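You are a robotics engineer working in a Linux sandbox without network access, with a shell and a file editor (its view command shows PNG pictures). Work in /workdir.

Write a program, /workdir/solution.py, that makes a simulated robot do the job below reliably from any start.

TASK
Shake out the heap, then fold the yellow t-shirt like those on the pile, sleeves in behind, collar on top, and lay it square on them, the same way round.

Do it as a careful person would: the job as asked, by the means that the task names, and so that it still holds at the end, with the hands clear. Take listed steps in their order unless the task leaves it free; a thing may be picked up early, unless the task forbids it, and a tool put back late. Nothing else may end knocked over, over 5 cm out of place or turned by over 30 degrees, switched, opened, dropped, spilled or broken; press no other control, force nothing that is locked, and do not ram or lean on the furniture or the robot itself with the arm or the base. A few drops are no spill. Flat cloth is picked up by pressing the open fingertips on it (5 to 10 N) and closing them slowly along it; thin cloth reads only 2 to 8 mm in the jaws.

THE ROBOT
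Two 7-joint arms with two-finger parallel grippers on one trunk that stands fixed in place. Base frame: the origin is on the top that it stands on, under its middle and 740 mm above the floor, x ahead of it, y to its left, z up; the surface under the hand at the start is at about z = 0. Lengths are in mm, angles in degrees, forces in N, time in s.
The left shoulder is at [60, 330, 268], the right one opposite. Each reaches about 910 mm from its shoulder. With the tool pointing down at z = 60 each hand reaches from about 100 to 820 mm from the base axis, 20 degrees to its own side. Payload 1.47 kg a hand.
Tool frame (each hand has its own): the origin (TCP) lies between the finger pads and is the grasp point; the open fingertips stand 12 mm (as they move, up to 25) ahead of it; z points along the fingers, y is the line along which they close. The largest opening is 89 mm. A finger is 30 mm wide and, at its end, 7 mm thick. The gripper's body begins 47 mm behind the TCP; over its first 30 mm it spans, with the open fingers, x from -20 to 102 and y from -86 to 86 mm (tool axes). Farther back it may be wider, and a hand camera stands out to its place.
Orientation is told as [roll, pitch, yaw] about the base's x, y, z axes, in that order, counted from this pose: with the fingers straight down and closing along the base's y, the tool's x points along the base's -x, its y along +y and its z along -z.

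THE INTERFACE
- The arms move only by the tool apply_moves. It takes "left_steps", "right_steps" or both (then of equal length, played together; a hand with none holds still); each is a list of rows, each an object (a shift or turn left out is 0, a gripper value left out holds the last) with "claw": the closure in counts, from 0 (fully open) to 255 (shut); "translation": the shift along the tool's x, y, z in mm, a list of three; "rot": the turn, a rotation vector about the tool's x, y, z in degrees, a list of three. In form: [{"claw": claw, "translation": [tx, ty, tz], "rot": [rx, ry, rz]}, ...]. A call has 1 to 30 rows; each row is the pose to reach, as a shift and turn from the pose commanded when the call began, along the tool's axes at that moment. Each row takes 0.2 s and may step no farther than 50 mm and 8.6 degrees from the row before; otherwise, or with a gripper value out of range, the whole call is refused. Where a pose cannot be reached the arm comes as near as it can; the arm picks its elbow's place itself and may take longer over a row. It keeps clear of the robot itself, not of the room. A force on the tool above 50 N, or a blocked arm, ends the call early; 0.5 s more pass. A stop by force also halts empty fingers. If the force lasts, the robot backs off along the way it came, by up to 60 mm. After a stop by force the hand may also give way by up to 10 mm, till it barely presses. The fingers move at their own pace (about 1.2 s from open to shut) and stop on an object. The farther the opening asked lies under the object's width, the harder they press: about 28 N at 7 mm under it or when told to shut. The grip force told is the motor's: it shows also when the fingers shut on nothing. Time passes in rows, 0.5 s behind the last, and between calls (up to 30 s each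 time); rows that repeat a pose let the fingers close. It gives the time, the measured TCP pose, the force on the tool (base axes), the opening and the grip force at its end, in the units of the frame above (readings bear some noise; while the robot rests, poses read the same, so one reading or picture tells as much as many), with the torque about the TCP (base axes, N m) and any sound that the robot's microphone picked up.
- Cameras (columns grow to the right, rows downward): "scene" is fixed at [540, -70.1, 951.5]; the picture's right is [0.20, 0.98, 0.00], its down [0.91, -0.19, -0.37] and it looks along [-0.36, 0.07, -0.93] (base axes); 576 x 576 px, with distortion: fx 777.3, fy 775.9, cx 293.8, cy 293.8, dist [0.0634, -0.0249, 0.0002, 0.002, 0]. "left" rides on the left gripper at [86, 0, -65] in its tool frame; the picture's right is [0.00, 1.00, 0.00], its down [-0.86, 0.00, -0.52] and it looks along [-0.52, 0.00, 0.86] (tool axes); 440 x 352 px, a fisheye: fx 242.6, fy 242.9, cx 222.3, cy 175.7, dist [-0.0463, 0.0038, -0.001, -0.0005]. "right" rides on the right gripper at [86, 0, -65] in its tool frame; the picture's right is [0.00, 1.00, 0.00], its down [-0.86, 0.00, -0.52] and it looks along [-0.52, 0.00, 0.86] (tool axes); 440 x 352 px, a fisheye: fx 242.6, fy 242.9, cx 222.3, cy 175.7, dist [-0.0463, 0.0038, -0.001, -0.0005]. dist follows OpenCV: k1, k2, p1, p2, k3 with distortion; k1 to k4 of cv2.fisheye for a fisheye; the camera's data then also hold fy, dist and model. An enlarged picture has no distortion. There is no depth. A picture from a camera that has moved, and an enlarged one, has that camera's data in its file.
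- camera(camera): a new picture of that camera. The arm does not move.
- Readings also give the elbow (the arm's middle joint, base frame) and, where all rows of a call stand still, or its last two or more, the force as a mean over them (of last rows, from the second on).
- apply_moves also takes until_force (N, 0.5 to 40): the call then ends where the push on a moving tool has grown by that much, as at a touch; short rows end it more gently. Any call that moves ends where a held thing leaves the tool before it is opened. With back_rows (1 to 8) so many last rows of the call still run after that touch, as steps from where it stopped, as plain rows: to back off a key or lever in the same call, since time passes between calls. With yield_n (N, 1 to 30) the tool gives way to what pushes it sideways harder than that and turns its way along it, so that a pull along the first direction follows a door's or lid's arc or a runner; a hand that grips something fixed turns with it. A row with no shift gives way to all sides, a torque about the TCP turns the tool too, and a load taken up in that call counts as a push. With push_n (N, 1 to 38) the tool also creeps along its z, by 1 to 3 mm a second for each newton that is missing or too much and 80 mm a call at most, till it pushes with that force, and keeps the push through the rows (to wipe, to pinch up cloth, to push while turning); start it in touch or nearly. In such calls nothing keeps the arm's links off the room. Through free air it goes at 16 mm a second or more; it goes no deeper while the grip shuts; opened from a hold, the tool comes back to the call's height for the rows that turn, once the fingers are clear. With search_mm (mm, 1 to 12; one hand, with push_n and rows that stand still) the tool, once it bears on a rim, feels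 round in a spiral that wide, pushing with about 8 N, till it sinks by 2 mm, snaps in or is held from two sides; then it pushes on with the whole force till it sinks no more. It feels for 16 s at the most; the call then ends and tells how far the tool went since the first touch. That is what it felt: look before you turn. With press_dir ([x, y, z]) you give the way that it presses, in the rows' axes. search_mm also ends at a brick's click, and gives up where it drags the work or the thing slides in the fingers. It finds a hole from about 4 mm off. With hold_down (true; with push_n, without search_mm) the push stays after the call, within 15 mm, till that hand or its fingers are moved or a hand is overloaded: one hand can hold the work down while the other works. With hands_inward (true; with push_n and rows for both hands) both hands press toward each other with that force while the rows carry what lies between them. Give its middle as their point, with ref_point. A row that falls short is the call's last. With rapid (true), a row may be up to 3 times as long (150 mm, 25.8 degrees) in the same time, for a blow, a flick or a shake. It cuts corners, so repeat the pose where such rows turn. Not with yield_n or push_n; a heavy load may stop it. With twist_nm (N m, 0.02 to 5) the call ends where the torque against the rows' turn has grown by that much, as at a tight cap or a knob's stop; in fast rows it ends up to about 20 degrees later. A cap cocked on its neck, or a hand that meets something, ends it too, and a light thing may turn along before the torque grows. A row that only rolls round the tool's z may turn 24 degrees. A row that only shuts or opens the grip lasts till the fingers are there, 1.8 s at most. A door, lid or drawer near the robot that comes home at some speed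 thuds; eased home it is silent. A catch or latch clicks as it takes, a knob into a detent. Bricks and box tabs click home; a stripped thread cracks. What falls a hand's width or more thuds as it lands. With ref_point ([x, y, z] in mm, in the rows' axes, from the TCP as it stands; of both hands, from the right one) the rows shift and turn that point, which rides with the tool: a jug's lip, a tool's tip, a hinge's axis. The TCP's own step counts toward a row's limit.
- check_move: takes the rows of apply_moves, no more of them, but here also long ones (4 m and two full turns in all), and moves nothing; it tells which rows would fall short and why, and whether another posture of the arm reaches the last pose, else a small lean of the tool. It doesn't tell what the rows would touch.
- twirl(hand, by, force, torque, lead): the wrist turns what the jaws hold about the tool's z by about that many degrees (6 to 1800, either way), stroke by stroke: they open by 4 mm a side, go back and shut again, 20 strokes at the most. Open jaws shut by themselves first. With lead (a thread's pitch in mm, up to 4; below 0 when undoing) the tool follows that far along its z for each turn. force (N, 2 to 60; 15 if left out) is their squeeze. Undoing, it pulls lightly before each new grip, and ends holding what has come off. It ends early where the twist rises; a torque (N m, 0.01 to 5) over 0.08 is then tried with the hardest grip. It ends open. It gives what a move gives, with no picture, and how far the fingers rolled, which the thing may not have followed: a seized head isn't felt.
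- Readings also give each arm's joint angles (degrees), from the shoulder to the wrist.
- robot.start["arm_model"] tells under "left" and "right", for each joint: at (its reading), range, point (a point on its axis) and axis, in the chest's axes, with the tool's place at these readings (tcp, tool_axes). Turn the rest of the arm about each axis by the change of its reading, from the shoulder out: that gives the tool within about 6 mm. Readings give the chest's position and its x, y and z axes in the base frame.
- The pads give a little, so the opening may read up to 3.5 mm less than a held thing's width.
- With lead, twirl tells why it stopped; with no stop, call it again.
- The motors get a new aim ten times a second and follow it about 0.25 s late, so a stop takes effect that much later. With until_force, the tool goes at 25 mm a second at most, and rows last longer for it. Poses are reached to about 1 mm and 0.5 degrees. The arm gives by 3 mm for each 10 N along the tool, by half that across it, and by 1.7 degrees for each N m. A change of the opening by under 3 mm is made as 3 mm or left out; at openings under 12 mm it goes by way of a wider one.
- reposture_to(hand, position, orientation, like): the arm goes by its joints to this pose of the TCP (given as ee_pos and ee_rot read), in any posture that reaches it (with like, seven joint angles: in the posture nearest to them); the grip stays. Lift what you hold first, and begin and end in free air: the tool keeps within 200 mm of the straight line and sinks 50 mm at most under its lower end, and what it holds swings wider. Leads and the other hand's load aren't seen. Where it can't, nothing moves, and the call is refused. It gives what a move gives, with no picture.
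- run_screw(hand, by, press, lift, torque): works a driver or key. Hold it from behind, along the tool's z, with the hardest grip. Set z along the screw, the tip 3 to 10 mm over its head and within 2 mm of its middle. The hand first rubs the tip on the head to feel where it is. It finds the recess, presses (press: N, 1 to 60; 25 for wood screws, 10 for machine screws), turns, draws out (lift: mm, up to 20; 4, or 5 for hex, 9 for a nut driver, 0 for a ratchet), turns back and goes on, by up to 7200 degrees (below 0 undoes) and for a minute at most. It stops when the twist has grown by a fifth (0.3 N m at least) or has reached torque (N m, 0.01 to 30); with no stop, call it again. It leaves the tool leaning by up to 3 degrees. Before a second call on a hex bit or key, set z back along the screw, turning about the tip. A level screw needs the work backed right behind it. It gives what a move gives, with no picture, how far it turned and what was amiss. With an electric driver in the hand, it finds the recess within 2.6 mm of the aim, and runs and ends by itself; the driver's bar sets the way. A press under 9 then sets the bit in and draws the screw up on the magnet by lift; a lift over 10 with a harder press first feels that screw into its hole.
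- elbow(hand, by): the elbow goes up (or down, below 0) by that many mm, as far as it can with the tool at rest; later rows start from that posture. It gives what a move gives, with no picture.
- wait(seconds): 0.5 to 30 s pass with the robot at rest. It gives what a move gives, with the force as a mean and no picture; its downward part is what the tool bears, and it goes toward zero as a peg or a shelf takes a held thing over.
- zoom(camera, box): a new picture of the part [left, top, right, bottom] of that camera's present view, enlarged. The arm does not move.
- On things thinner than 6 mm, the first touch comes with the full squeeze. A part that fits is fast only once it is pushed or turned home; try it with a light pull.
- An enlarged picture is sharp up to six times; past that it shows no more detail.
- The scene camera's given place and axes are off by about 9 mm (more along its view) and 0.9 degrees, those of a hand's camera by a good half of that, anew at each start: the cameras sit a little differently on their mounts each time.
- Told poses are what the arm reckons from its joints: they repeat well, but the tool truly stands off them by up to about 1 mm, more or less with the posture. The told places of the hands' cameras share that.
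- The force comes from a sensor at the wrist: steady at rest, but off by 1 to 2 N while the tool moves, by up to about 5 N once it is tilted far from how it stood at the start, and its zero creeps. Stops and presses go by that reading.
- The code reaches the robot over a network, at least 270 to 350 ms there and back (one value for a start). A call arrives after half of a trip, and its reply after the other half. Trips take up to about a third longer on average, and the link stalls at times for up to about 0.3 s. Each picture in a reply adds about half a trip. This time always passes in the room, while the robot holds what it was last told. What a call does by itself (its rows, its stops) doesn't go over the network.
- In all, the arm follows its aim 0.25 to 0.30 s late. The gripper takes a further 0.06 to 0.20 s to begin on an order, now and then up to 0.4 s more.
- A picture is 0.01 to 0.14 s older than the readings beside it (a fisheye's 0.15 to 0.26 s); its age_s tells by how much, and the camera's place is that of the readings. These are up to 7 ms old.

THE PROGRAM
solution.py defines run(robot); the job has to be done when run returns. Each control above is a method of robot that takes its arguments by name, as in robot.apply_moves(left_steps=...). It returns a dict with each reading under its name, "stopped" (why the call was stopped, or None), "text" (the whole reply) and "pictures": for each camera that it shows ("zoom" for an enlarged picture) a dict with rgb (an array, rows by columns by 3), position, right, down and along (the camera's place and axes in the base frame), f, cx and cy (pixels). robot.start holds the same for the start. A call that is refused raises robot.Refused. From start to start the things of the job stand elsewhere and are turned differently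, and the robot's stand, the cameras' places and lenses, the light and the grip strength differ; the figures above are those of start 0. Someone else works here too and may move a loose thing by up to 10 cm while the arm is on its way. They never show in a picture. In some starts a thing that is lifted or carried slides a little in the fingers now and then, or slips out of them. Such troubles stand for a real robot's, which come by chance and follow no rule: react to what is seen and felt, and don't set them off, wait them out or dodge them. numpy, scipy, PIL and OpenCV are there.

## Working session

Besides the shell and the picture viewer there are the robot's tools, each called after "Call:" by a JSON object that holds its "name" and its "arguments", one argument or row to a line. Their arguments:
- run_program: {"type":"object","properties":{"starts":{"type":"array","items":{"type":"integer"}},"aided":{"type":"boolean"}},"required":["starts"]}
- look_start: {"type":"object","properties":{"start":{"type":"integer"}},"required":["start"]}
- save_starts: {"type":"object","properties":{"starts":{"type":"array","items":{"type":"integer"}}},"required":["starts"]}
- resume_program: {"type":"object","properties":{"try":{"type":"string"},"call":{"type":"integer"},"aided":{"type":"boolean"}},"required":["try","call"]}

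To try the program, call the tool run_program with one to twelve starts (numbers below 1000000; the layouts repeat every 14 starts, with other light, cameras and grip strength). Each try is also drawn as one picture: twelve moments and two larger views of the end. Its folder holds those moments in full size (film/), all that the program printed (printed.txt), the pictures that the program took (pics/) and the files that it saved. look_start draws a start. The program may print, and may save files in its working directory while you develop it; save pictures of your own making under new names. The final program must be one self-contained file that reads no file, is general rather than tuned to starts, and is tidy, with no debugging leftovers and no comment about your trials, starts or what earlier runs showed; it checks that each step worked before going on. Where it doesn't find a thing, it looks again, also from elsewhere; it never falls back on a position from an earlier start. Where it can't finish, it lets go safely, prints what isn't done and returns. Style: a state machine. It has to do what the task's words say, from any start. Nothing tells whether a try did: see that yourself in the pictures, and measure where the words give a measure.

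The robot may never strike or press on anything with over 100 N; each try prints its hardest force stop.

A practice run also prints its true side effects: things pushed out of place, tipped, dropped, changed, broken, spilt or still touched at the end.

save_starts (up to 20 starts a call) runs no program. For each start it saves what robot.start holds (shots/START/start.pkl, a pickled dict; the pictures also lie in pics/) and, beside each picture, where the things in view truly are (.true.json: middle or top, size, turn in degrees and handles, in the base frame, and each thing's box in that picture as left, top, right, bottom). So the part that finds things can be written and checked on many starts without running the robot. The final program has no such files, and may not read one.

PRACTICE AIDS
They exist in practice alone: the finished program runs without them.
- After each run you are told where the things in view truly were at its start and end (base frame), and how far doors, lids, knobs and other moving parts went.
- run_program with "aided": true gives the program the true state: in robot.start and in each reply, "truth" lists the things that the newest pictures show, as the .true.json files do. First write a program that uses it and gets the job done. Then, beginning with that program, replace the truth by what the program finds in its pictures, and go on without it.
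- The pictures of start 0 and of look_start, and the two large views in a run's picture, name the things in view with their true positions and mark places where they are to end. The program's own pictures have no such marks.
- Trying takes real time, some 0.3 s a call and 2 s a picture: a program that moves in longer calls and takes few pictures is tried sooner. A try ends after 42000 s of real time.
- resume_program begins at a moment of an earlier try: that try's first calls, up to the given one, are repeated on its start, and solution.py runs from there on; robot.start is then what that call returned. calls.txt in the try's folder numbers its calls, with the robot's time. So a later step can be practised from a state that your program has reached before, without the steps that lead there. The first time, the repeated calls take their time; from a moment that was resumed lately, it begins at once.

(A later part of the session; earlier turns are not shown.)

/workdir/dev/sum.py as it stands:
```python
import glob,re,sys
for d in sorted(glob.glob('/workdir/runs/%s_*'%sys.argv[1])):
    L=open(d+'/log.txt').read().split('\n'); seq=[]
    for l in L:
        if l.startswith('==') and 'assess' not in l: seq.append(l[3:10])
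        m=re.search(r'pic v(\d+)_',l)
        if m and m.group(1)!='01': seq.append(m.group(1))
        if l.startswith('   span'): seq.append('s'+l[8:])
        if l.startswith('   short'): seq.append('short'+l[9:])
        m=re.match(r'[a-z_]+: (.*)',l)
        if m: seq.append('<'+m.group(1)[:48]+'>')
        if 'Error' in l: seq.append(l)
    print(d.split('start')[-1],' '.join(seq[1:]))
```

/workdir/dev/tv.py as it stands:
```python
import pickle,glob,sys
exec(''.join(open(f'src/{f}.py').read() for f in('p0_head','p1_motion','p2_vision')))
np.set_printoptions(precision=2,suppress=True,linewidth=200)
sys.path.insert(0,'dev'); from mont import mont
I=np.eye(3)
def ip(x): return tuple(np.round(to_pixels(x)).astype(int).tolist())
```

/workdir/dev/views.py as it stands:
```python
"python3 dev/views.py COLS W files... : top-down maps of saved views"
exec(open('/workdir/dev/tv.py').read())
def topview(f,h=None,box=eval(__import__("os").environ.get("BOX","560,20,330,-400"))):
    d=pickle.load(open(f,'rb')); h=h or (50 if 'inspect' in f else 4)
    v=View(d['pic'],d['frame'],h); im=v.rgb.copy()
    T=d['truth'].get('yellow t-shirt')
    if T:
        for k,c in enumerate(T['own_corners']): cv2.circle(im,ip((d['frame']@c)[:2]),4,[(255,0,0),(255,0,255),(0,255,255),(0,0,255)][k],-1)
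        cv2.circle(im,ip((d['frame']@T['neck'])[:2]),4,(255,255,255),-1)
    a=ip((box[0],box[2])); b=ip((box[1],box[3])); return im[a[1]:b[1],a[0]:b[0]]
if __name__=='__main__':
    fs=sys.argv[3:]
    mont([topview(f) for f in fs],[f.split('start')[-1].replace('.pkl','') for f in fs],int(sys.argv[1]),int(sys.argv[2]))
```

```bash
cd /workdir && python3 dev/sum.py 035 2>&1 | cut -c1-900
```

```text
197 02 spread 03 shake_o s435 04 take_ed shake_o s366 05 take_ed shake_o s311 take_sl 06 lay_and s403 07 turn_ov lay_and s407 08 fold_fa 09 fold_in 10 carry 11 12 short40 [[-1, -29, 87, -19, 14, 87], [-16, -28, 87, -19, 14, 87], [-16, -28, 87, -19, 14, 87], [-23, -28, 87, -19, 14, 87], [-15, -28, 87, -19, 14, 87]] pat inspect 13
198 02 spread 03 shake_o s336 04 take_ed shake_o s320 take_sl 05 lay_and s400 06 turn_ov lay_and s407 07 turn_ov lay_and s400 08 fold_fa 09 fold_in 10 carry 11 12 short40 [[-3, -22, 90, -20, 13, 90], [-17, -20, 90, -21, 13, 90], [-16, -20, 90, -20, 13, 90], [-16, -20, 90, -20, 13, 90], [-15, -20, 90, -20, 13, 90]] pat inspect 13
199 02 spread 03 shake_o s333 04 take_ed shake_o s305 05 turn_ov lay_and s391 06 turn_ov <the cloth is out of reach> let_go 07 turn_ov <the cloth is out of reach> let_go 08 turn_ov <the cloth is out of reach> let_go 09 spread 10 shake_o s417 11 take_ed shake_o s315 12 take_ed shake_o s302 take_sl 13 lay_and s392 14 turn_ov lay_and s402 15 turn_ov lay_and s410 16 fold_fa 17 fold_in 18 carry 19 20 short40 [[-17, -13, 89, -19, 13, 89], [-20, -13, 89, -41, 14, 89], [-20, -13, 89, -38, 14, 89], [-20, -13, 89, -34, 14, 89], [-20, -13, 89, -30, 13, 89]] pat inspect 21
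201 02 spread 03 shake_o s339 04 take_ed shake_o s328 05 take_ed shake_o s345 06 take_ed shake_o s316 take_sl 07 lay_and s385 08 turn_ov lay_and s349 09 turn_ov lay_and s403 10 fold_fa 11 fold_in 12 carry 13 14 short40 [[-3, -22, 90, -20, 13, 90], [-17, -20, 90, -21, 13, 90], [-16, -20, 90, -20, 13, 90], [-24, -20, 90, -20, 13, 90], [-15, -20, 90, -20, 13, 90]] pat inspect 15
203 02 spread 03 shake_o s325 04 take_ed shake_o s516 05 take_ed shake_o s218 06 take_ed shake_o s301 07 take_ed shake_o s362 08 take_ed shake_o s324 take_sl 09 lay_and s387 10 turn_ov lay_and s396 11 turn_ov lay_and s399 12 fold_fa 13 fold_in 14 carry 15 16 short80 [[-9, -45, 97, -21, 11, 97], [-25, -46, 97, -21, 11, 97], [-24, -45, 97, -21, 11, 97], [-23, -45, 97, -21, 11, 97], [-23, -37, 97, -21, 11, 97]] pat inspect 17
204 02 spread 03 shake_o s453 04 take_ed shake_o s361 05 take_ed shake_o s311 take_sl 06 07 lay_and s412 08 turn_ov lay_and s396 09 fold_fa 10 turn_ov lay_and s330 11 turn_ov lay_and s405 12 fold_fa 13 fold_in 14 carry 15 16 short50 [[-8, -54, 90, -20, 13, 90], [-33, -46, 90, -20, 13, 90], [-32, -46, 90, -20, 13, 90], [-31, -46, 90, -20, 13, 90], [-31, -46, 90, -20, 13, 90]] pat inspect 17
206 02 spread 03 shake_o s370 04 take_ed shake_o s329 take_sl 05 lay_and s386 06 turn_ov lay_and s404 07 turn_ov lay_and s408 08 fold_fa 09 fold_in 10 carry 11 12 short40 [[-17, -13, 90, -20, 13, 90], [-19, -13, 90, -38, 14, 90], [-19, -13, 90, -36, 14, 90], [-19, -13, 90, -31, 13, 90], [-19, -13, 90, -27, 13, 90]] pat inspect 13
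207 02 spread 03 shake_o s331 04 take_ed shake_o s327 take_sl 05 lay_and s400 06 turn_ov lay_and s392 07 turn_ov lay_and s400 08 fold_fa 09 turn_ov lay_and <stopped in row 11 (left hand): the held thing le> let_go 10 spread 11 shake_o s462 12 take_ed shake_o s317 take_sl 13 14 15 lay_and s385 16 take_ed shake_o s454 17
209 02 spread 03 shake_o s338 04 take_ed shake_o s325 take_sl 05 lay_and s396 06 turn_ov lay_and s399 07 turn_ov lay_and s402 08 fold_fa 09 fold_in 10 carry 11 12 short40 [[-12, -20, 97, -21, 11, 97], [-17, -21, 97, -21, 11, 97], [-16, -21, 97, -21, 11, 97], [-24, -21, 97, -21, 11, 97], [-16, -21, 97, -21, 11, 97]] pat inspect 13 spread 14 shake_o s350 15
210 02 spread 03 shake_o s350 04 take_ed shake_o s321 05 take_ed shake_o s365 06 take_ed shake_o s320 07 take_ed shake_o s368 08 take_ed shake_o s314 09 take_ed shake_o s374 10 take_ed shake_o s306 take_sl 11 12 13 14 15 16 lay_and s393 17 turn_ov lay_and s409 18 turn_ov lay_and <the left hand holds no cloth> let_go 19
217 02 spread 03 shake_o s443 04 take_ed shake_o s370 05 take_ed shake_o s322 take_sl 06 lay_and s395 07 turn_ov lay_and s401 08 turn_ov lay_and s392 09 turn_ov lay_and s403 10 fold_fa 11 fold_in 12 carry 13 14 short50 [[-11, -44, 97, -21, 11, 97], [-34, -45, 97, -21, 11, 97], [-34, -45, 97, -21, 11, 97], [-25, -37, 97, -13, 11, 97], [-32, -37, 97, -21, 11, 97]] pat inspect 15
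224 02 spread 03 shake_o s355 04 take_ed shake_o s317 take_sl 05 06 07 08 09 10 lay_and s393 11 turn_ov <the cloth is out of reach> let_go 12 turn_ov lay_and s399 13 turn_ov lay_and s416 14 turn_ov lay_and s401 15 turn_ov lay_and s398 16 fold_fa 17 turn_ov <the cloth is out of reach> let_go 18 take_ed shake_o s431 19 take_ed shake_o s311 20 take_ed shake_o s417 21
```

```bash
cd /workdir && grep -vE '^   #[0-9]+ t=|plan worst' runs/035_start224/log.txt | cut -c1-230 | head -150
```

```text
start 224 None
== survey
   #15 pic v01_survey ([[449, 38, 2], [369, 18, 4], [325, 55, 1], [487, -23, 1]], [301.0, -69.0, 9.0], 0.18, 88.0)
   edge 403 mid -166 pile [ 147.8 -528.1] 215 243 [-1.  -0.1] {'left': array([ 0. , -0.6, -0.3, -4.7,  2.7, -2.4]), 'right': array([ 0.1,  0.1, -0.3,  1.1,  0.2, -4.2])}
== assess
   #19 pic v02_assess ([[449, 38, 2], [369, 18, 4], [325, 55, 1], [487, -23, 1]], [301.0, -69.0, 9.0], 0.18, 88.0)
   shape 0 29491 [ 275.6 -289.3] [166.1 240.9] fill 0.74 print 0 [0.22, 0.31, 0.36, 0.37]
== spread
   grips {'l': ([333.0, -357.0], 241, 0)} 
   #24 pic v03_spread ([[306, 67, 48], [286, 56, 4], [283, 38, 1], [142, 207, 122]], [244.0, 38.0, 35.0], 0.25, 148.0)
   grips {'r': ([220.0, -208.0], 147, 0)} 
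== shake_out
   span 355
   drag end [([120.0, 50.0], 107), ([120.0, -304.0], 107)]
== assess
   #34 pic v04_assess ([[271, 218, 2], [440, -99, 3], [296, -134, 4], [45, 116, 21]], [272.0, 54.0, 6.0], 0.49, 60.0)
   shape 1 88249 [ 166.1 -156.6] [402.3 299. ] fill 0.73 print 1185 [0.28, 0.3, 0.31, 0.39]
== take_edge
   grips {'l': ([318.0, -57.0], 163, 0), 'r': ([228.0, -346.0], 163, 0)} 
== shake_out
   span 317
   drag end [([180.0, 33.0], 329), ([180.0, -284.0], 329)]
== take_sleeve
   #42 pic v05_take_sleeve ([[180, 150, 6], [353, -56, 143], [400, -52, 19], [195, 198, 14]], [347.0, 130.0, 2.0], 0.44, 155.0)
   ?? best padded 8 (16,11) leg 0 L[242, -215, 275, -8, -32, 132] R[190, -284, 140, -16, 0, 181]
   ?? best between -21 (22,17) leg 0 L[255, -270, 193, -8, -32, 243] R[190, -284, 140, -16, 0, 181]
   #45 pic v06_take_sleeve ([[180, 149, 5], [322, -88, 121], [400, -52, 19], [195, 198, 14]], [347.0, 130.0, 2.0], 0.45, 133.0)
   ?? best between -3 (23,18) leg 0 L[255, -270, 193, -8, -32, 108] R[145, -284, 118, -16, 8, 181]
   ?? best between -3 (23,18) leg 0 L[255, -270, 193, -8, -32, 243] R[145, -284, 118, -16, 8, 181]
   #48 pic v07_take_sleeve ([[180, 148, 5], [310, -126, 102], [400, -52, 19], [195, 196, 14]], [348.0, 130.0, 2.0], 0.47, 120.0)
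   ?? best right miss -1 (0,0) leg 0 L[254, -271, 193, -32, -8, 243] R[110, -304, 100, -24, 0, 181]
   ?? best between -14 (21,18) leg 0 L[267, -327, 110, -5, -52, 84] R[110, -304, 100, -24, 0, 181]
   #51 pic v08_take_sleeve ([[190, 109, 5], [324, -169, 92], [415, -62, 19], [191, 169, 14]], [349.0, 116.0, 2.0], 0.49, 110.0)
   ?? best right miss -3 (0,0) leg 0 L[273, -342, 110, 0, -32, 89] R[90, -344, 90, -24, 0, 181]
   ?? best between -4 (22,18) leg 0 L[273, -342, 110, 0, -28, -91] R[90, -344, 90, -24, 0, 181]
   #54 pic v09_take_sleeve ([[199, 67, 5], [402, -163, 124], [448, -63, 19], [189, 129, 14]], [353.0, 104.0, 2.0], 0.47, 136.0)
   ?? best right miss 5 (0,0) leg 9 L[277, -363, 130, 0, -32, -81] R[150, -394, 120, -16, 0, 181]
   ?? best right miss 5 (0,0) leg 9 L[277, -363, 130, 0, -32, 99] R[150, -394, 120, -16, 0, 181]
   #57 pic v10_take_sleeve ([[249, 47, 5], [469, -146, 146], [473, -58, 19], [195, 103, 14]], [362.0, 98.0, 2.0], 0.46, 154.0)
== lay_and_fold_near_side
   span 393
   drag end [([80.0, 31.0], 104), ([89.0, -362.0], 45)]
== assess
   #68 pic v11_assess ([[483, -43, 9], [351, -180, 9], [79, 88, 5], [263, 292, 1]], [18.0, 148.0, 2.0], 0.68, 42.0)
   shape 2 121213 [ 230.7 -131. ] [342.5 485.8] fill 0.73 print 0 [0.27, 0.28, 0.28, 0.28]
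   cross w 236 259 len 480 hemskew 0.2 taper 3.2 rough 4/1/1 beyond 85 ang 0.1 near 57 collar inf line 97 errs [-1, 4]
== turn_over
   ?? best left own -2 (21,1) leg 0 L[299, 58, 110, -56, 0, 0] R[308, -351, 110, 0, 0, 90]
   ?? best left own -2 (21,1) leg 0 L[299, 58, 110, -56, 0, 0] R[308, -351, 110, 0, 0, 270]
   ?? best left own -2 (21,1) leg 0 L[299, 58, 110, -56, 0, 0] R[308, -351, 110, 0, 0, 90]
   ?? best left own -2 (21,1) leg 0 L[299, 58, 110, -56, 0, 0] R[308, -351, 110, 0, 0, 270]
turn_over: the cloth is out of reach
== let_go
== assess
   #70 pic v12_assess ([[483, -43, 9], [351, -180, 9], [79, 88, 5], [263, 292, 1]], [18.0, 148.0, 2.0], 0.68, 42.0)
   shape 2 121096 [ 230.9 -130.9] [342.3 485.9] fill 0.73 print 0 [0.27, 0.28, 0.28, 0.29]
   cross w 236 259 len 480 hemskew 0.1 taper 3.3 rough 5/1/1 beyond 84 ang -0.2 near 58 collar inf line 97 errs [-1, 4]
== turn_over
   ?? best left own 1 (21,1) leg 0 L[304, 55, 110, -48, 0, 0] R[307, -351, 110, 0, 0, 90]
   ?? best left own 1 (21,1) leg 0 L[304, 55, 110, -48, 0, 0] R[307, -351, 110, 0, 0, 270]
   grips {'l': ([304.0, 34.0], 0, 0), 'r': ([286.0, -351.0], 270, 0)} 
== lay_and_fold_near_side
   span 399
   drag end [([100.0, 34.0], 97), ([50.0, -366.0], 46)]
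== assess
   #80 pic v13_assess ([[378, -146, 8], [538, -49, 2], [335, 253, -95], [93, 126, 5]], [123.0, 232.0, 2.0], 0.76, 39.0)
   shape 3 139161 [ 246.  -157.8] [505.3 319.4] fill 0.86 print 1653 [0.27, 0.28, 0.36, 0.37]
   cross w 275 324 len 483 hemskew 0.7 taper 6.9 rough 3/1/2 beyond 9 ang -9.5 near 97 collar 152 line 97 errs [4, 2]
== turn_over
   grips {'l': ([395.0, -4.0], 170, 0), 'r': ([329.0, -393.0], 260, 0)} 
== lay_and_fold_near_side
   span 416
   drag end [([70.0, 42.0], 56), ([52.0, -374.0], 45)]
== assess
   #90 pic v14_assess ([[517, -23, 2], [377, -157, 16], [120, 103, 6], [300, 297, -31]], [72.0, 183.0, 2.0], 0.75, 39.0)
   shape 3 137185 [ 240.7 -147.3] [491.7 340.4] fill 0.82 print 0 [0.27, 0.32, 0.32, 0.35]
   cross w 290 289 len 479 hemskew 0.5 taper 0.1 rough 7/2/1 beyond 51 ang 0.6 near 78 collar 99 line 97 errs [1, 4]
== turn_over
   grips {'l': ([357.0, 22.0], 181, 0), 'r': ([344.0, -360.0], 271, 0)} 
== lay_and_fold_near_side
   span 401
   drag end [([80.0, 35.0], 71), ([50.0, -367.0], 47)]
== assess
   #100 pic v15_assess ([[376, -159, 7], [527, -40, 2], [342, 244, -85], [85, 114, 5]], [123.0, 217.0, 2.0], 0.74, 30.0)
   shape 3 134719 [ 248.3 -158.6] [481.8 319.9] fill 0.87 print 1530 [0.27, 0.27, 0.34, 0.34]
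   cross w 283 301 len 473 hemskew 0.6 taper 2.6 rough 3/2/1 beyond 22 ang -4.4 near 98 collar 144 line 97 errs [1, 4]
== turn_over
   grips {'l': ([396.0, -14.0], 176, 0), 'r': ([343.0, -382.0], 266, 0)} 
== lay_and_fold_near_side
   span 398
   drag end [([80.0, 33.0], 71), ([50.0, -365.0], 47)]
== assess
   #109 pic v16_assess ([[508, -48, 2], [373, -156, 6], [113, 110, 5], [319, 275, -36]], [83.0, 196.0, 2.0], 0.74, 36.0)
   shape 3 134929 [ 242. -148.] [485.8 341. ] fill 0.81 print 0 [0.27, 0.29, 0.35, 0.35]
   cross w 270 295 len 482 hemskew 0.0 taper 3.5 rough 5/1/1 beyond 50 ang -3.1 near 78 collar 113 line 97 errs [0, 0]
== fold_far_side
   grips {'l': ([394.0, -22.0], 177, 0), 'r': ([325.0, -373.0], 87, 0)} u 25
== assess
   #114 pic v17_assess ([[470, -80, 10], [374, -156, 6], [116, 110, 5], [237, 152, 23]], [87.0, 197.0, 2.0], 0.56, 54.0)
   shape 4 104028 [ 193.1 -147.1] [484.8 243.5] fill 0.88 print 0 [0.28, 0.29, 0.35, 0.36]
   cross w 212 238 len 479 hemskew 1.6 taper 3.7 rough 6/9/4 beyond 10 ang -1.8 near 79 collar 116 line 97 errs [0, 0]
== turn_over
   ?? best left own -24 (21,1) leg 0 L[273, 70, 110, 56, 0, 1] R[293, -371, 110, 0, 0, 91]
   ?? best left own -24 (21,1) leg 0 L[273, 70, 110, 56, 0, 1] R[293, -371, 110, 0, 0, 271]
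   ?? best left own -24 (21,1) leg 0 L[273, 70, 110, 56, 0, 1] R[293, -371, 110, 0, 0, 91]
   ?? best left own -24 (21,1) leg 0 L[273, 70, 110, 56, 0, 1] R[293, -371, 110, 0, 0, 271]
turn_over: the cloth is out of reach
== let_go
== assess
   #116 pic v18_assess ([[470, -80, 10], [374, -156, 6], [116, 110, 5], [237, 152, 23]], [87.0, 197.0, 2.0], 0.56, 54.0)
   shape 4 103761 [ 193.  -147.1] [484.5 243. ] fill 0.88 print 0 [0.29, 0.29, 0.35, 0.36]
   cross w 211 237 len 478 hemskew 1.5 taper 3.7 rough 6/9/4 beyond 10 ang -1.8 near 80 collar 115 line 97 errs [0, 0]
== take_edge
   ?? best left own -26 (21,1) leg 0 L[249, 81, 110, 56, -7, -7] R[286, -382, 110, 0, 0, 219]
   ?? best left own -26 (21,1) leg 0 L[249, 81, 110, 56, -7, -7] R[286, -382, 110, 0, 0, 39]
   grips {'l': ([278.0, 34.0], 125, 0), 'r': ([270.0, -363.0], 219, 0)} 
== shake_out
   span 431
   drag end [([120.0, 49.0], 245), ([120.0, -381.0], 245)]
== assess
   #125 pic v19_assess ([[343, -197, 18], [433, -53, 6], [191, 256, 5], [70, 60, 4]], [49.0, 159.0, 18.0], 0.45, 80.0)
   shape 1 81722 [ 175.7 -142.4] [506.7 237.2] fill 0.68 print 0 [0.24, 0.28, 0.28, 0.3]
== take_edge
   ?? best left mast 2 (18,1) leg 5 L[132, 93, 0, 15, 4, 15] R[296, 26, 0, -8, 27, 287]
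   ?? best left mast 2 (18,1) leg 5 L[132, 93, 0, 15, 4, 15] R[296, 26, 0, -2, 8, 107]
   grips {'l': ([261.0, -30.0], 42, 0), 'r': ([235.0, -319.0], 229, 0)} 
== shake_out
   span 311
   drag end [([120.0, 28.0], 288), ([120.0, -282.0], 288)]
== assess
   #135 pic v20_assess ([[357, -120, 12], [312, -82, 33], [92, 152, 21], [228, 240, 3]], [92.0, 61.0, 8.0], 0.39, 71.0)
   shape 1 70413 [ 130.8 -108.7] [435.7 267.4] fill 0.60 print 0 [0.29, 0.3, 0.3, 0.31]
== take_edge
   grips {'l': ([299.0, -3.0], 96, 0), 'r': ([96.0, -296.0], 132, 0)} 
== shake_out
   span 417
   drag end [([120.0, 42.0], 257), ([120.0, -374.0], 257)]
== assess
   #143 pic v21_assess ([[387, -136, 2], [364, -214, 8], [397, 76, 6], [125, 165, 2]], [114.0, 116.0, 2.0], 0.47, 53.0)
   shape 1 85757 [ 188.1 -192.4] [457.7 296. ] fill 0.63 print 0 [0.29, 0.29, 0.31, 0.33]
Not done: dev time limit.
```

```bash
cd /workdir && BOX=480,0,250,-520 python3 dev/views.py 4 400 runs/035_start224/v{04,05,10,11,12,13,14,15,16,17,18,19}_*.pkl && cat dev/lays.py dev/lays2.py
```

```text
import glob,re,sys
for d in sorted(glob.glob('/workdir/runs/%s_*'%sys.argv[1])):
    print(d[-3:]); g=dr=sp=''; last=''
    for l in open(d+'/log.txt'):
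        l=l.strip()
        if l.startswith('==') and 'assess' not in l and 'lay_and' not in l: last=l[3:11]
        if l.startswith('grips'): g=re.sub(r"[{}'\[\]():,]|\.0","",l[6:])
        if l.startswith('drag end'): dr=re.sub(r"[{}'\[\]():,]|\.0","",l[9:]).split(); dr=' '.join(dr[i] for i in(0,2,3,5))
        if l.startswith('span'): sp=l[5:]
        m=re.search(r'pic v(\d+)_',l)
        if m: v=m.group(1)
        if l.startswith('shape'): pr='F' if int(l.split('print ')[1].split()[0])>150 else 'b'
        if l.startswith('cross') and last!='let_go': print('  ',v,last,pr,(g if last=='turn_ove' else '').ljust(34),(dr+' s'+sp if last!='fold_far' else '').ljust(20),re.sub(r'len \d+ hemskew|taper|rough|line','',l[6:]))
import glob,re,sys,pickle
exec(open('/workdir/solution.py').read())
R=[]
for d in sorted(sum((glob.glob('/workdir/runs/%s_*'%a) for a in sys.argv[1:]),[])):
    last='';pv=None;g=None
    for l in open(d+'/log.txt'):
        l=l.strip()
        if l.startswith('==') and 'assess' not in l and 'lay_and' not in l: last=l[3:11]
        if l.startswith('grips') and last=='turn_ove': g=eval(l[6:])
        if l.startswith('drag end'): dr=eval(l[9:]); lean=None
        if l.startswith('plan worst') and g and 'lean' in dir() and lean is None: lean=[float(x) for x in re.findall(r'-?\d+\.',l.split('lean')[1])]
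        if l.startswith('span'): sp=int(l[5:])
        m=re.search(r'pic (v\d+_\w+)',l)
        if m:
            v=pickle.load(open(f'{d}/{m.group(1)}.pkl','rb'))
            if last=='turn_ove' and g and v['truth'].get('yellow t-shirt'):
                s=View(pv['pic'],pv['frame'],4).shirt(pv['edge']); L=Crosswise(s,215); N=lambda v:(v['frame']@v['truth']['yellow t-shirt']['neck'])[:2]
                C=lambda v:[(v['frame']@c)[:2] for c in v['truth']['yellow t-shirt']['own_corners']]
                spot=np.array(g['l'][0]); fx=[a[0][0]-np.interp(a[1],TRAIL_HEIGHTS,TRAIL_GAINS) for a in dr]
                cuff=max(C(pv)[2:],key=lambda c:c[0])
                r=[(spot-N(pv))@L.out,L.sleeve_seam.beyond(spot),L.far.beyond(spot),np.linalg.norm(spot-N(pv)),np.linalg.norm(spot-cuff),sp,dr[0][1],lean[0],N(v)[0]-fx[0],max(c[0] for c in C(v)[:2])-fx[1]]; R.append(r)
                print(d[-3:],m.group(1)[:3],'reach %4.0f outside %3.0f u %3.0f dist %3.0f cuff %3.0f span %d z %3d lean %3.0f -> neck %4.0f hem %4.0f'%tuple(r),round(pv['edge']))
                g=None
            pv=v
```

View /tmp/m0.png

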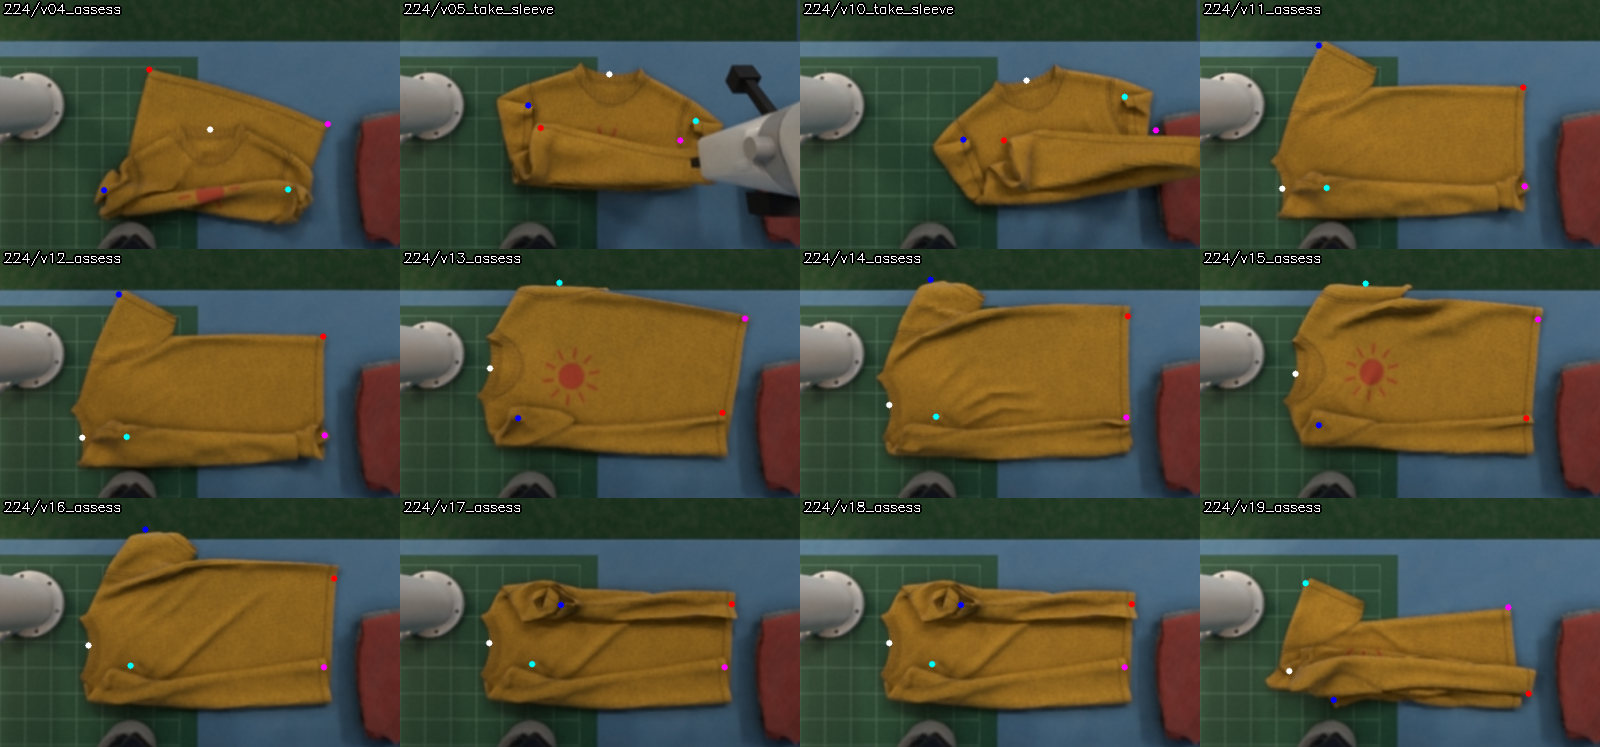

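```bash
cd /workdir && python3 dev/lays2.py 035 028 2>&1 | tail -70
```

```text
169 v15 reach  183 outside  -0 u -10 dist 192 cuff  91 span 399 z  45 lean  -8 -> neck  115 hem  325 502
169 v16 reach  181 outside   0 u  -3 dist 192 cuff  97 span 399 z  45 lean  -8 -> neck  104 hem  313 502
171 v07 reach  190 outside  -0 u -17 dist 196 cuff  91 span 396 z  45 lean -17 -> neck  131 hem  305 505
171 v08 reach  190 outside  -0 u  -3 dist 199 cuff  81 span 410 z  45 lean -18 -> neck  121 hem  318 505
172 v10 reach  177 outside  -1 u   3 dist 187 cuff 100 span 401 z  45 lean -18 -> neck  103 hem  309 504
172 v11 reach  180 outside  -1 u   3 dist 190 cuff  97 span 411 z  45 lean -19 -> neck  104 hem  327 504
174 v07 reach  184 outside  -3 u -16 dist 190 cuff  94 span 319 z  45 lean  -2 -> neck  120 hem  314 503
174 v08 reach  178 outside  -3 u  -0 dist 188 cuff  98 span 403 z  45 lean  -9 -> neck  109 hem  323 503
175 v10 reach  206 outside  -0 u -36 dist 207 cuff  75 span 402 z  45 lean  -7 -> neck  150 hem  328 454
175 v11 reach  180 outside   0 u   7 dist 194 cuff  50 span 398 z  45 lean  -6 -> neck  111 hem  309 454
175 v12 reach  182 outside  -0 u  -5 dist 192 cuff  88 span 401 z  45 lean  -7 -> neck  117 hem  315 454
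176 v09 reach  207 outside   2 u -36 dist 208 cuff  75 span 391 z  45 lean  -6 -> neck  139 hem  331 451
176 v10 reach  177 outside   0 u  -2 dist 188 cuff  65 span 409 z  45 lean  -7 -> neck  115 hem  319 451
176 v11 reach  181 outside   2 u  -8 dist 192 cuff  88 span 401 z  45 lean  -7 -> neck  119 hem  306 451
177 v07 reach  178 outside  -0 u -28 dist 185 cuff 101 span 399 z  45 lean  -8 -> neck  131 hem  321 504
177 v08 reach  188 outside   0 u   1 dist 200 cuff  79 span 400 z  45 lean  -8 -> neck  140 hem  311 504
177 v09 reach  181 outside  -0 u   2 dist 193 cuff  82 span 397 z  45 lean  -8 -> neck  118 hem  311 504
177 v10 reach  183 outside   0 u   0 dist 197 cuff  90 span 397 z  45 lean  -8 -> neck  121 hem  307 504
179 v11 reach  187 outside  -0 u -13 dist 195 cuff  87 span 397 z  45 lean  -7 -> neck  123 hem  330 455
179 v12 reach  185 outside  -0 u   1 dist 196 cuff  69 span 399 z  45 lean  -7 -> neck  119 hem  321 455
180 v09 reach  176 outside  -0 u   5 dist 187 cuff  98 span 395 z  45 lean -17 -> neck  117 hem  316 503
180 v10 reach  178 outside  -0 u  15 dist 193 cuff  95 span 409 z  45 lean -19 -> neck  130 hem  315 503
182 v17 reach  182 outside  -0 u -18 dist 189 cuff  92 span 399 z  82 lean -24 -> neck  175 hem  304 404
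189 v08 reach  206 outside   1 u -37 dist 207 cuff  84 span 393 z  45 lean  -6 -> neck  142 hem  319 451
189 v09 reach  181 outside  -0 u   4 dist 194 cuff  58 span 398 z  45 lean  -7 -> neck  116 hem  326 451
189 v10 reach  182 outside   0 u  -2 dist 194 cuff  80 span 400 z  45 lean  -7 -> neck  121 hem  322 451
196 v10 reach  182 outside   3 u -12 dist 189 cuff  87 span 401 z  82 lean -24 -> neck  173 hem  303 406
196 v13 reach  165 outside -16 u -49 dist 170 cuff  48 span 419 z  58 lean -16 -> neck  117 hem  305 406
196 v14 reach  182 outside   3 u  -2 dist 191 cuff  66 span 406 z  98 lean -24 -> neck  161 hem  314 406
197 v08 reach  190 outside  -3 u -35 dist 194 cuff  96 span 407 z  45 lean  -9 -> neck  125 hem  325 502
198 v07 reach  185 outside  -2 u -25 dist 191 cuff  95 span 407 z  45 lean  -9 -> neck  142 hem  324 504
198 v08 reach  184 outside  -2 u   2 dist 196 cuff  71 span 400 z  45 lean  -8 -> neck  116 hem  316 504
199 v06 reach  169 outside   1 u  37 dist 205 cuff  38 span 391 z  45 lean -16 -> neck  188 hem  312 505
199 v15 reach  177 outside  -2 u -12 dist 186 cuff 102 span 402 z  45 lean -17 -> neck  104 hem  306 505
199 v16 reach  182 outside  -1 u   4 dist 194 cuff  95 span 410 z  45 lean -18 -> neck  136 hem  312 505
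201 v09 reach  186 outside   0 u -12 dist 194 cuff  92 span 349 z  45 lean  -4 -> neck  127 hem  316 504
201 v10 reach  188 outside  -1 u  -0 dist 197 cuff  83 span 403 z  45 lean  -9 -> neck  136 hem  322 504
203 v11 reach  185 outside   0 u -20 dist 193 cuff  92 span 396 z  45 lean  -7 -> neck  103 hem  318 454
203 v12 reach  185 outside  -0 u  -2 dist 196 cuff  82 span 399 z  45 lean  -7 -> neck  127 hem  313 454
204 v09 reach  192 outside  -2 u -26 dist 196 cuff  61 span 396 z  45 lean -15 -> neck  129 hem  341 452
204 v11 reach  105 outside -12 u  -9 dist 152 cuff   3 span 330 z  45 lean  -3 -> neck   55 hem  249 452
204 v12 reach  140 outside  -1 u -12 dist 141 cuff  98 span 405 z  45 lean -15 -> neck  115 hem  305 452
206 v07 reach  175 outside  -1 u -29 dist 180 cuff 106 span 404 z  45 lean -17 -> neck  106 hem  324 502
206 v08 reach  178 outside  -2 u  -3 dist 188 cuff 100 span 408 z  45 lean -18 -> neck  123 hem  317 502
207 v07 reach  185 outside  -0 u -10 dist 194 cuff  87 span 392 z  45 lean  -7 -> neck  126 hem  335 453
207 v08 reach  183 outside   0 u   1 dist 195 cuff  62 span 400 z  45 lean -15 -> neck  109 hem  308 453
209 v07 reach  179 outside  -1 u -20 dist 186 cuff  98 span 399 z  45 lean  -8 -> neck  114 hem  316 503
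209 v08 reach  180 outside  -1 u  -2 dist 191 cuff  97 span 402 z  45 lean  -8 -> neck  109 hem  311 503
210 v18 reach  188 outside   1 u  -9 dist 196 cuff  89 span 409 z  66 lean  -8 -> neck  184 hem  317 403
217 v08 reach  195 outside  -0 u -23 dist 199 cuff  91 span 401 z  45 lean -15 -> neck  136 hem  318 453
217 v09 reach  183 outside   1 u  -3 dist 195 cuff  62 span 392 z  45 lean  -6 -> neck  116 hem  326 453
217 v10 reach  184 outside   0 u  -1 dist 195 cuff  77 span 403 z  45 lean -15 -> neck  118 hem  315 453
224 v13 reach  187 outside  -0 u -10 dist 196 cuff  89 span 399 z  97 lean -24 -> neck  191 hem  307 403
224 v14 reach  156 outside -16 u -24 dist 166 cuff  57 span 416 z  56 lean   0 -> neck  125 hem  308 403
224 v15 reach  176 outside  -2 u -10 dist 186 cuff  69 span 401 z  71 lean -16 -> neck  183 hem  306 403
224 v16 reach  161 outside -15 u  -1 dist 176 cuff  57 span 398 z  71 lean -16 -> neck  140 hem  287 403
```

```bash
cd /workdir && grep -vE '^   #[0-9]+ t=|plan worst|pic v' runs/035_start210/log.txt | cut -c1-200 | head -120; BOX=480,0,250,-520 python3 dev/views.py 4 400 runs/035_start210/v{04,05,06,07,08,09,10,11,13,16,17,18}_*.pkl
```

```text
start 210 None
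== survey
   edge 403 mid -168 pile [ 145.2 -529.6] 217 246 [-1.  -0.1] {'left': array([ -0. ,   0.2,  -0.4,   1.8,   2.9, -14.9]), 'right': array([-0.1,  0.4,  0.3,  1. ,  2.4,  7. ])}
== assess
   shape 0 30001 [ 275.7 -291.2] [166.8 243.8] fill 0.74 print 0 [0.23, 0.31, 0.36, 0.37]
== spread
   grips {'l': ([333.0, -360.0], 241, 0)} 
   grips {'r': ([277.0, -213.0], 186, 0)} 
== shake_out
   span 350
   drag end [([120.0, 48.0], 106), ([120.0, -302.0], 106)]
== assess
   shape 1 123580 [ 236.1 -122.5] [375.5 421.1] fill 0.78 print 0 [0.25, 0.27, 0.29, 0.3]
== take_edge
   grips {'l': ([358.0, 74.0], 146, 0), 'r': ([382.0, -227.0], 50, 0)} 
== shake_out
   span 321
   drag end [([120.0, 33.0], 287), ([120.0, -287.0], 287)]
== assess
   shape 1 97123 [ 188.4 -175. ] [488.7 261.7] fill 0.76 print 0 [0.31, 0.33, 0.33, 0.36]
== take_edge
   grips {'l': ([275.0, -31.0], 74, 0), 'r': ([175.0, -375.0], 254, 0)} 
== shake_out
   span 365
   drag end [([120.0, 55.0], 287), ([120.0, -309.0], 287)]
== assess
   shape 1 94453 [ 198.  -125.5] [483. 252.] fill 0.78 print 0 [0.24, 0.28, 0.3, 0.31]
== take_edge
   ?? best left own -12 (21,1) leg 0 L[290, 59, 110, -56, -2, 2] R[300, -278, 110, 0, 0, 182]
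   ?? best left own -12 (21,1) leg 0 L[290, 59, 110, -56, -2, 2] R[300, -278, 110, -12, 0, 362]
   grips {'l': ([286.0, 36.0], 139, 0), 'r': ([294.0, -257.0], 226, 0)} 
== shake_out
   span 320
   drag end [([120.0, 33.0], 287), ([120.0, -287.0], 287)]
== assess
   shape 1 104783 [ 222.8 -165.1] [432.1 306.6] fill 0.79 print 1694 [0.25, 0.32, 0.32, 0.33]
== take_edge
   grips {'l': ([319.0, 11.0], 80, 0), 'r': ([258.0, -343.0], 260, 0)} 
== shake_out
   span 368
   drag end [([120.0, 57.0], 287), ([120.0, -311.0], 287)]
== assess
   shape 1 90297 [ 191.7 -118. ] [251.5 459.4] fill 0.78 print 0 [0.27, 0.31, 0.32, 0.32]
== take_edge
   ?? best left own -9 (21,1) leg 0 L[285, 55, 110, -56, 1, -1] R[280, -282, 110, 0, 0, 179]
   ?? best left own -9 (21,1) leg 0 L[285, 55, 110, -56, 1, -1] R[280, -282, 110, -12, 0, 359]
   grips {'l': ([280.0, 33.0], 136, 0), 'r': ([275.0, -259.0], 221, 0)} 
== shake_out
   span 314
   drag end [([120.0, 30.0], 287), ([120.0, -284.0], 287)]
== assess
   shape 1 115218 [ 231.5 -172.8] [431.1 340.2] fill 0.79 print 1707 [0.27, 0.3, 0.3, 0.32]
== take_edge
   grips {'l': ([353.0, -13.0], 78, 0), 'r': ([276.0, -363.0], 258, 0)} 
== shake_out
   span 374
   drag end [([120.0, 60.0], 287), ([120.0, -314.0], 287)]
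== assess
   shape 1 91724 [ 199.4 -136.8] [472.3 253.7] fill 0.77 print 0 [0.28, 0.31, 0.32, 0.32]
== take_edge
   grips {'l': ([302.0, 23.0], -3, 0), 'r': ([288.0, -268.0], 177, 0)} 
== shake_out
   span 306
   drag end [([180.0, 25.0], 328), ([180.0, -281.0], 328)]
== take_sleeve
   ?? best between -7 (23,15) leg 0 L[241, -234, 275, -24, -24, 218] R[190, -281, 140, -16, 0, 180]
   ?? best padded -9 (21,11) leg 0 L[236, -209, 308, -24, -24, 138] R[190, -281, 140, -16, 0, 180]
   ?? best between -7 (21,13) leg 0 L[231, -231, 275, -24, -24, 218] R[145, -281, 118, -24, 0, 180]
   ?? best padded -19 (21,11) leg 0 L[228, -207, 308, -24, -24, 138] R[145, -281, 118, -24, 0, 180]
   ?? best between 0 (21,14) leg 0 L[246, -259, 242, -8, -32, 117] R[110, -301, 100, -24, 0, 180]
   ?? best right miss 4 (0,0) leg 0 L[254, -297, 193, -32, -8, 237] R[110, -301, 100, -24, 0, 180]
   ?? best between -8 (22,18) leg 0 L[271, -367, 110, -9, -43, 259] R[90, -341, 90, -24, 0, 180]
   ?? best between -15 (21,18) leg 0 L[271, -367, 110, -3, -16, 79] R[90, -341, 90, -24, 0, 180]
   ?? best right miss 0 (0,0) leg 0 L[315, -379, 110, 0, -32, 271] R[150, -391, 120, -16, 0, 180]
   ?? best right miss 0 (0,0) leg 0 L[315, -379, 110, 0, -32, 91] R[150, -391, 120, -16, 0, 180]
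== lay_and_fold_near_side
   span 393
   drag end [([70.0, 28.0], 90), ([89.0, -364.0], 45)]
== assess
   shape 2 129222 [ 235.6 -137.7] [485.8 363.6] fill 0.73 print 0 [0.28, 0.3, 0.3, 0.3]
   cross w 247 279 len 483 hemskew 0.2 taper 4.5 rough 7/1/1 beyond 89 ang -2.6 near 60 collar 83 line 97 errs [-1, 4]
== turn_over
   grips {'l': ([327.0, 25.0], 177, 0), 'r': ([288.0, -361.0], 267, 0)} 
== lay_and_fold_near_side
   span 409
   drag end [([80.0, 37.0], 66), ([50.0, -373.0], 47)]
== assess
   shape 3 141862 [ 246.  -162.7] [505.  320.7] fill 0.88 print 1737 [0.27, 0.29, 0.34, 0.34]
   cross w 281 323 len 488 hemskew 0.1 taper 5.9 rough 5/1/1 beyond 6 ang -7.5 near 96 collar 149 line 97 errs [4, 2]
== turn_over
   grips {'l': ([395.0, -4.0], 173, 0), 'r': ([340.0, -398.0], 263, 0)} 
== lay_and_fold_near_side
lay_and_fold_near_side: the left hand holds no cloth
== let_go
== assess
   shape 0 34036 [ 241.  -150.6] [235.1 205.9] fill 0.70 print 0 [0.29, 0.33, 0.34, 0.36]
Not done: dev time limit.
```

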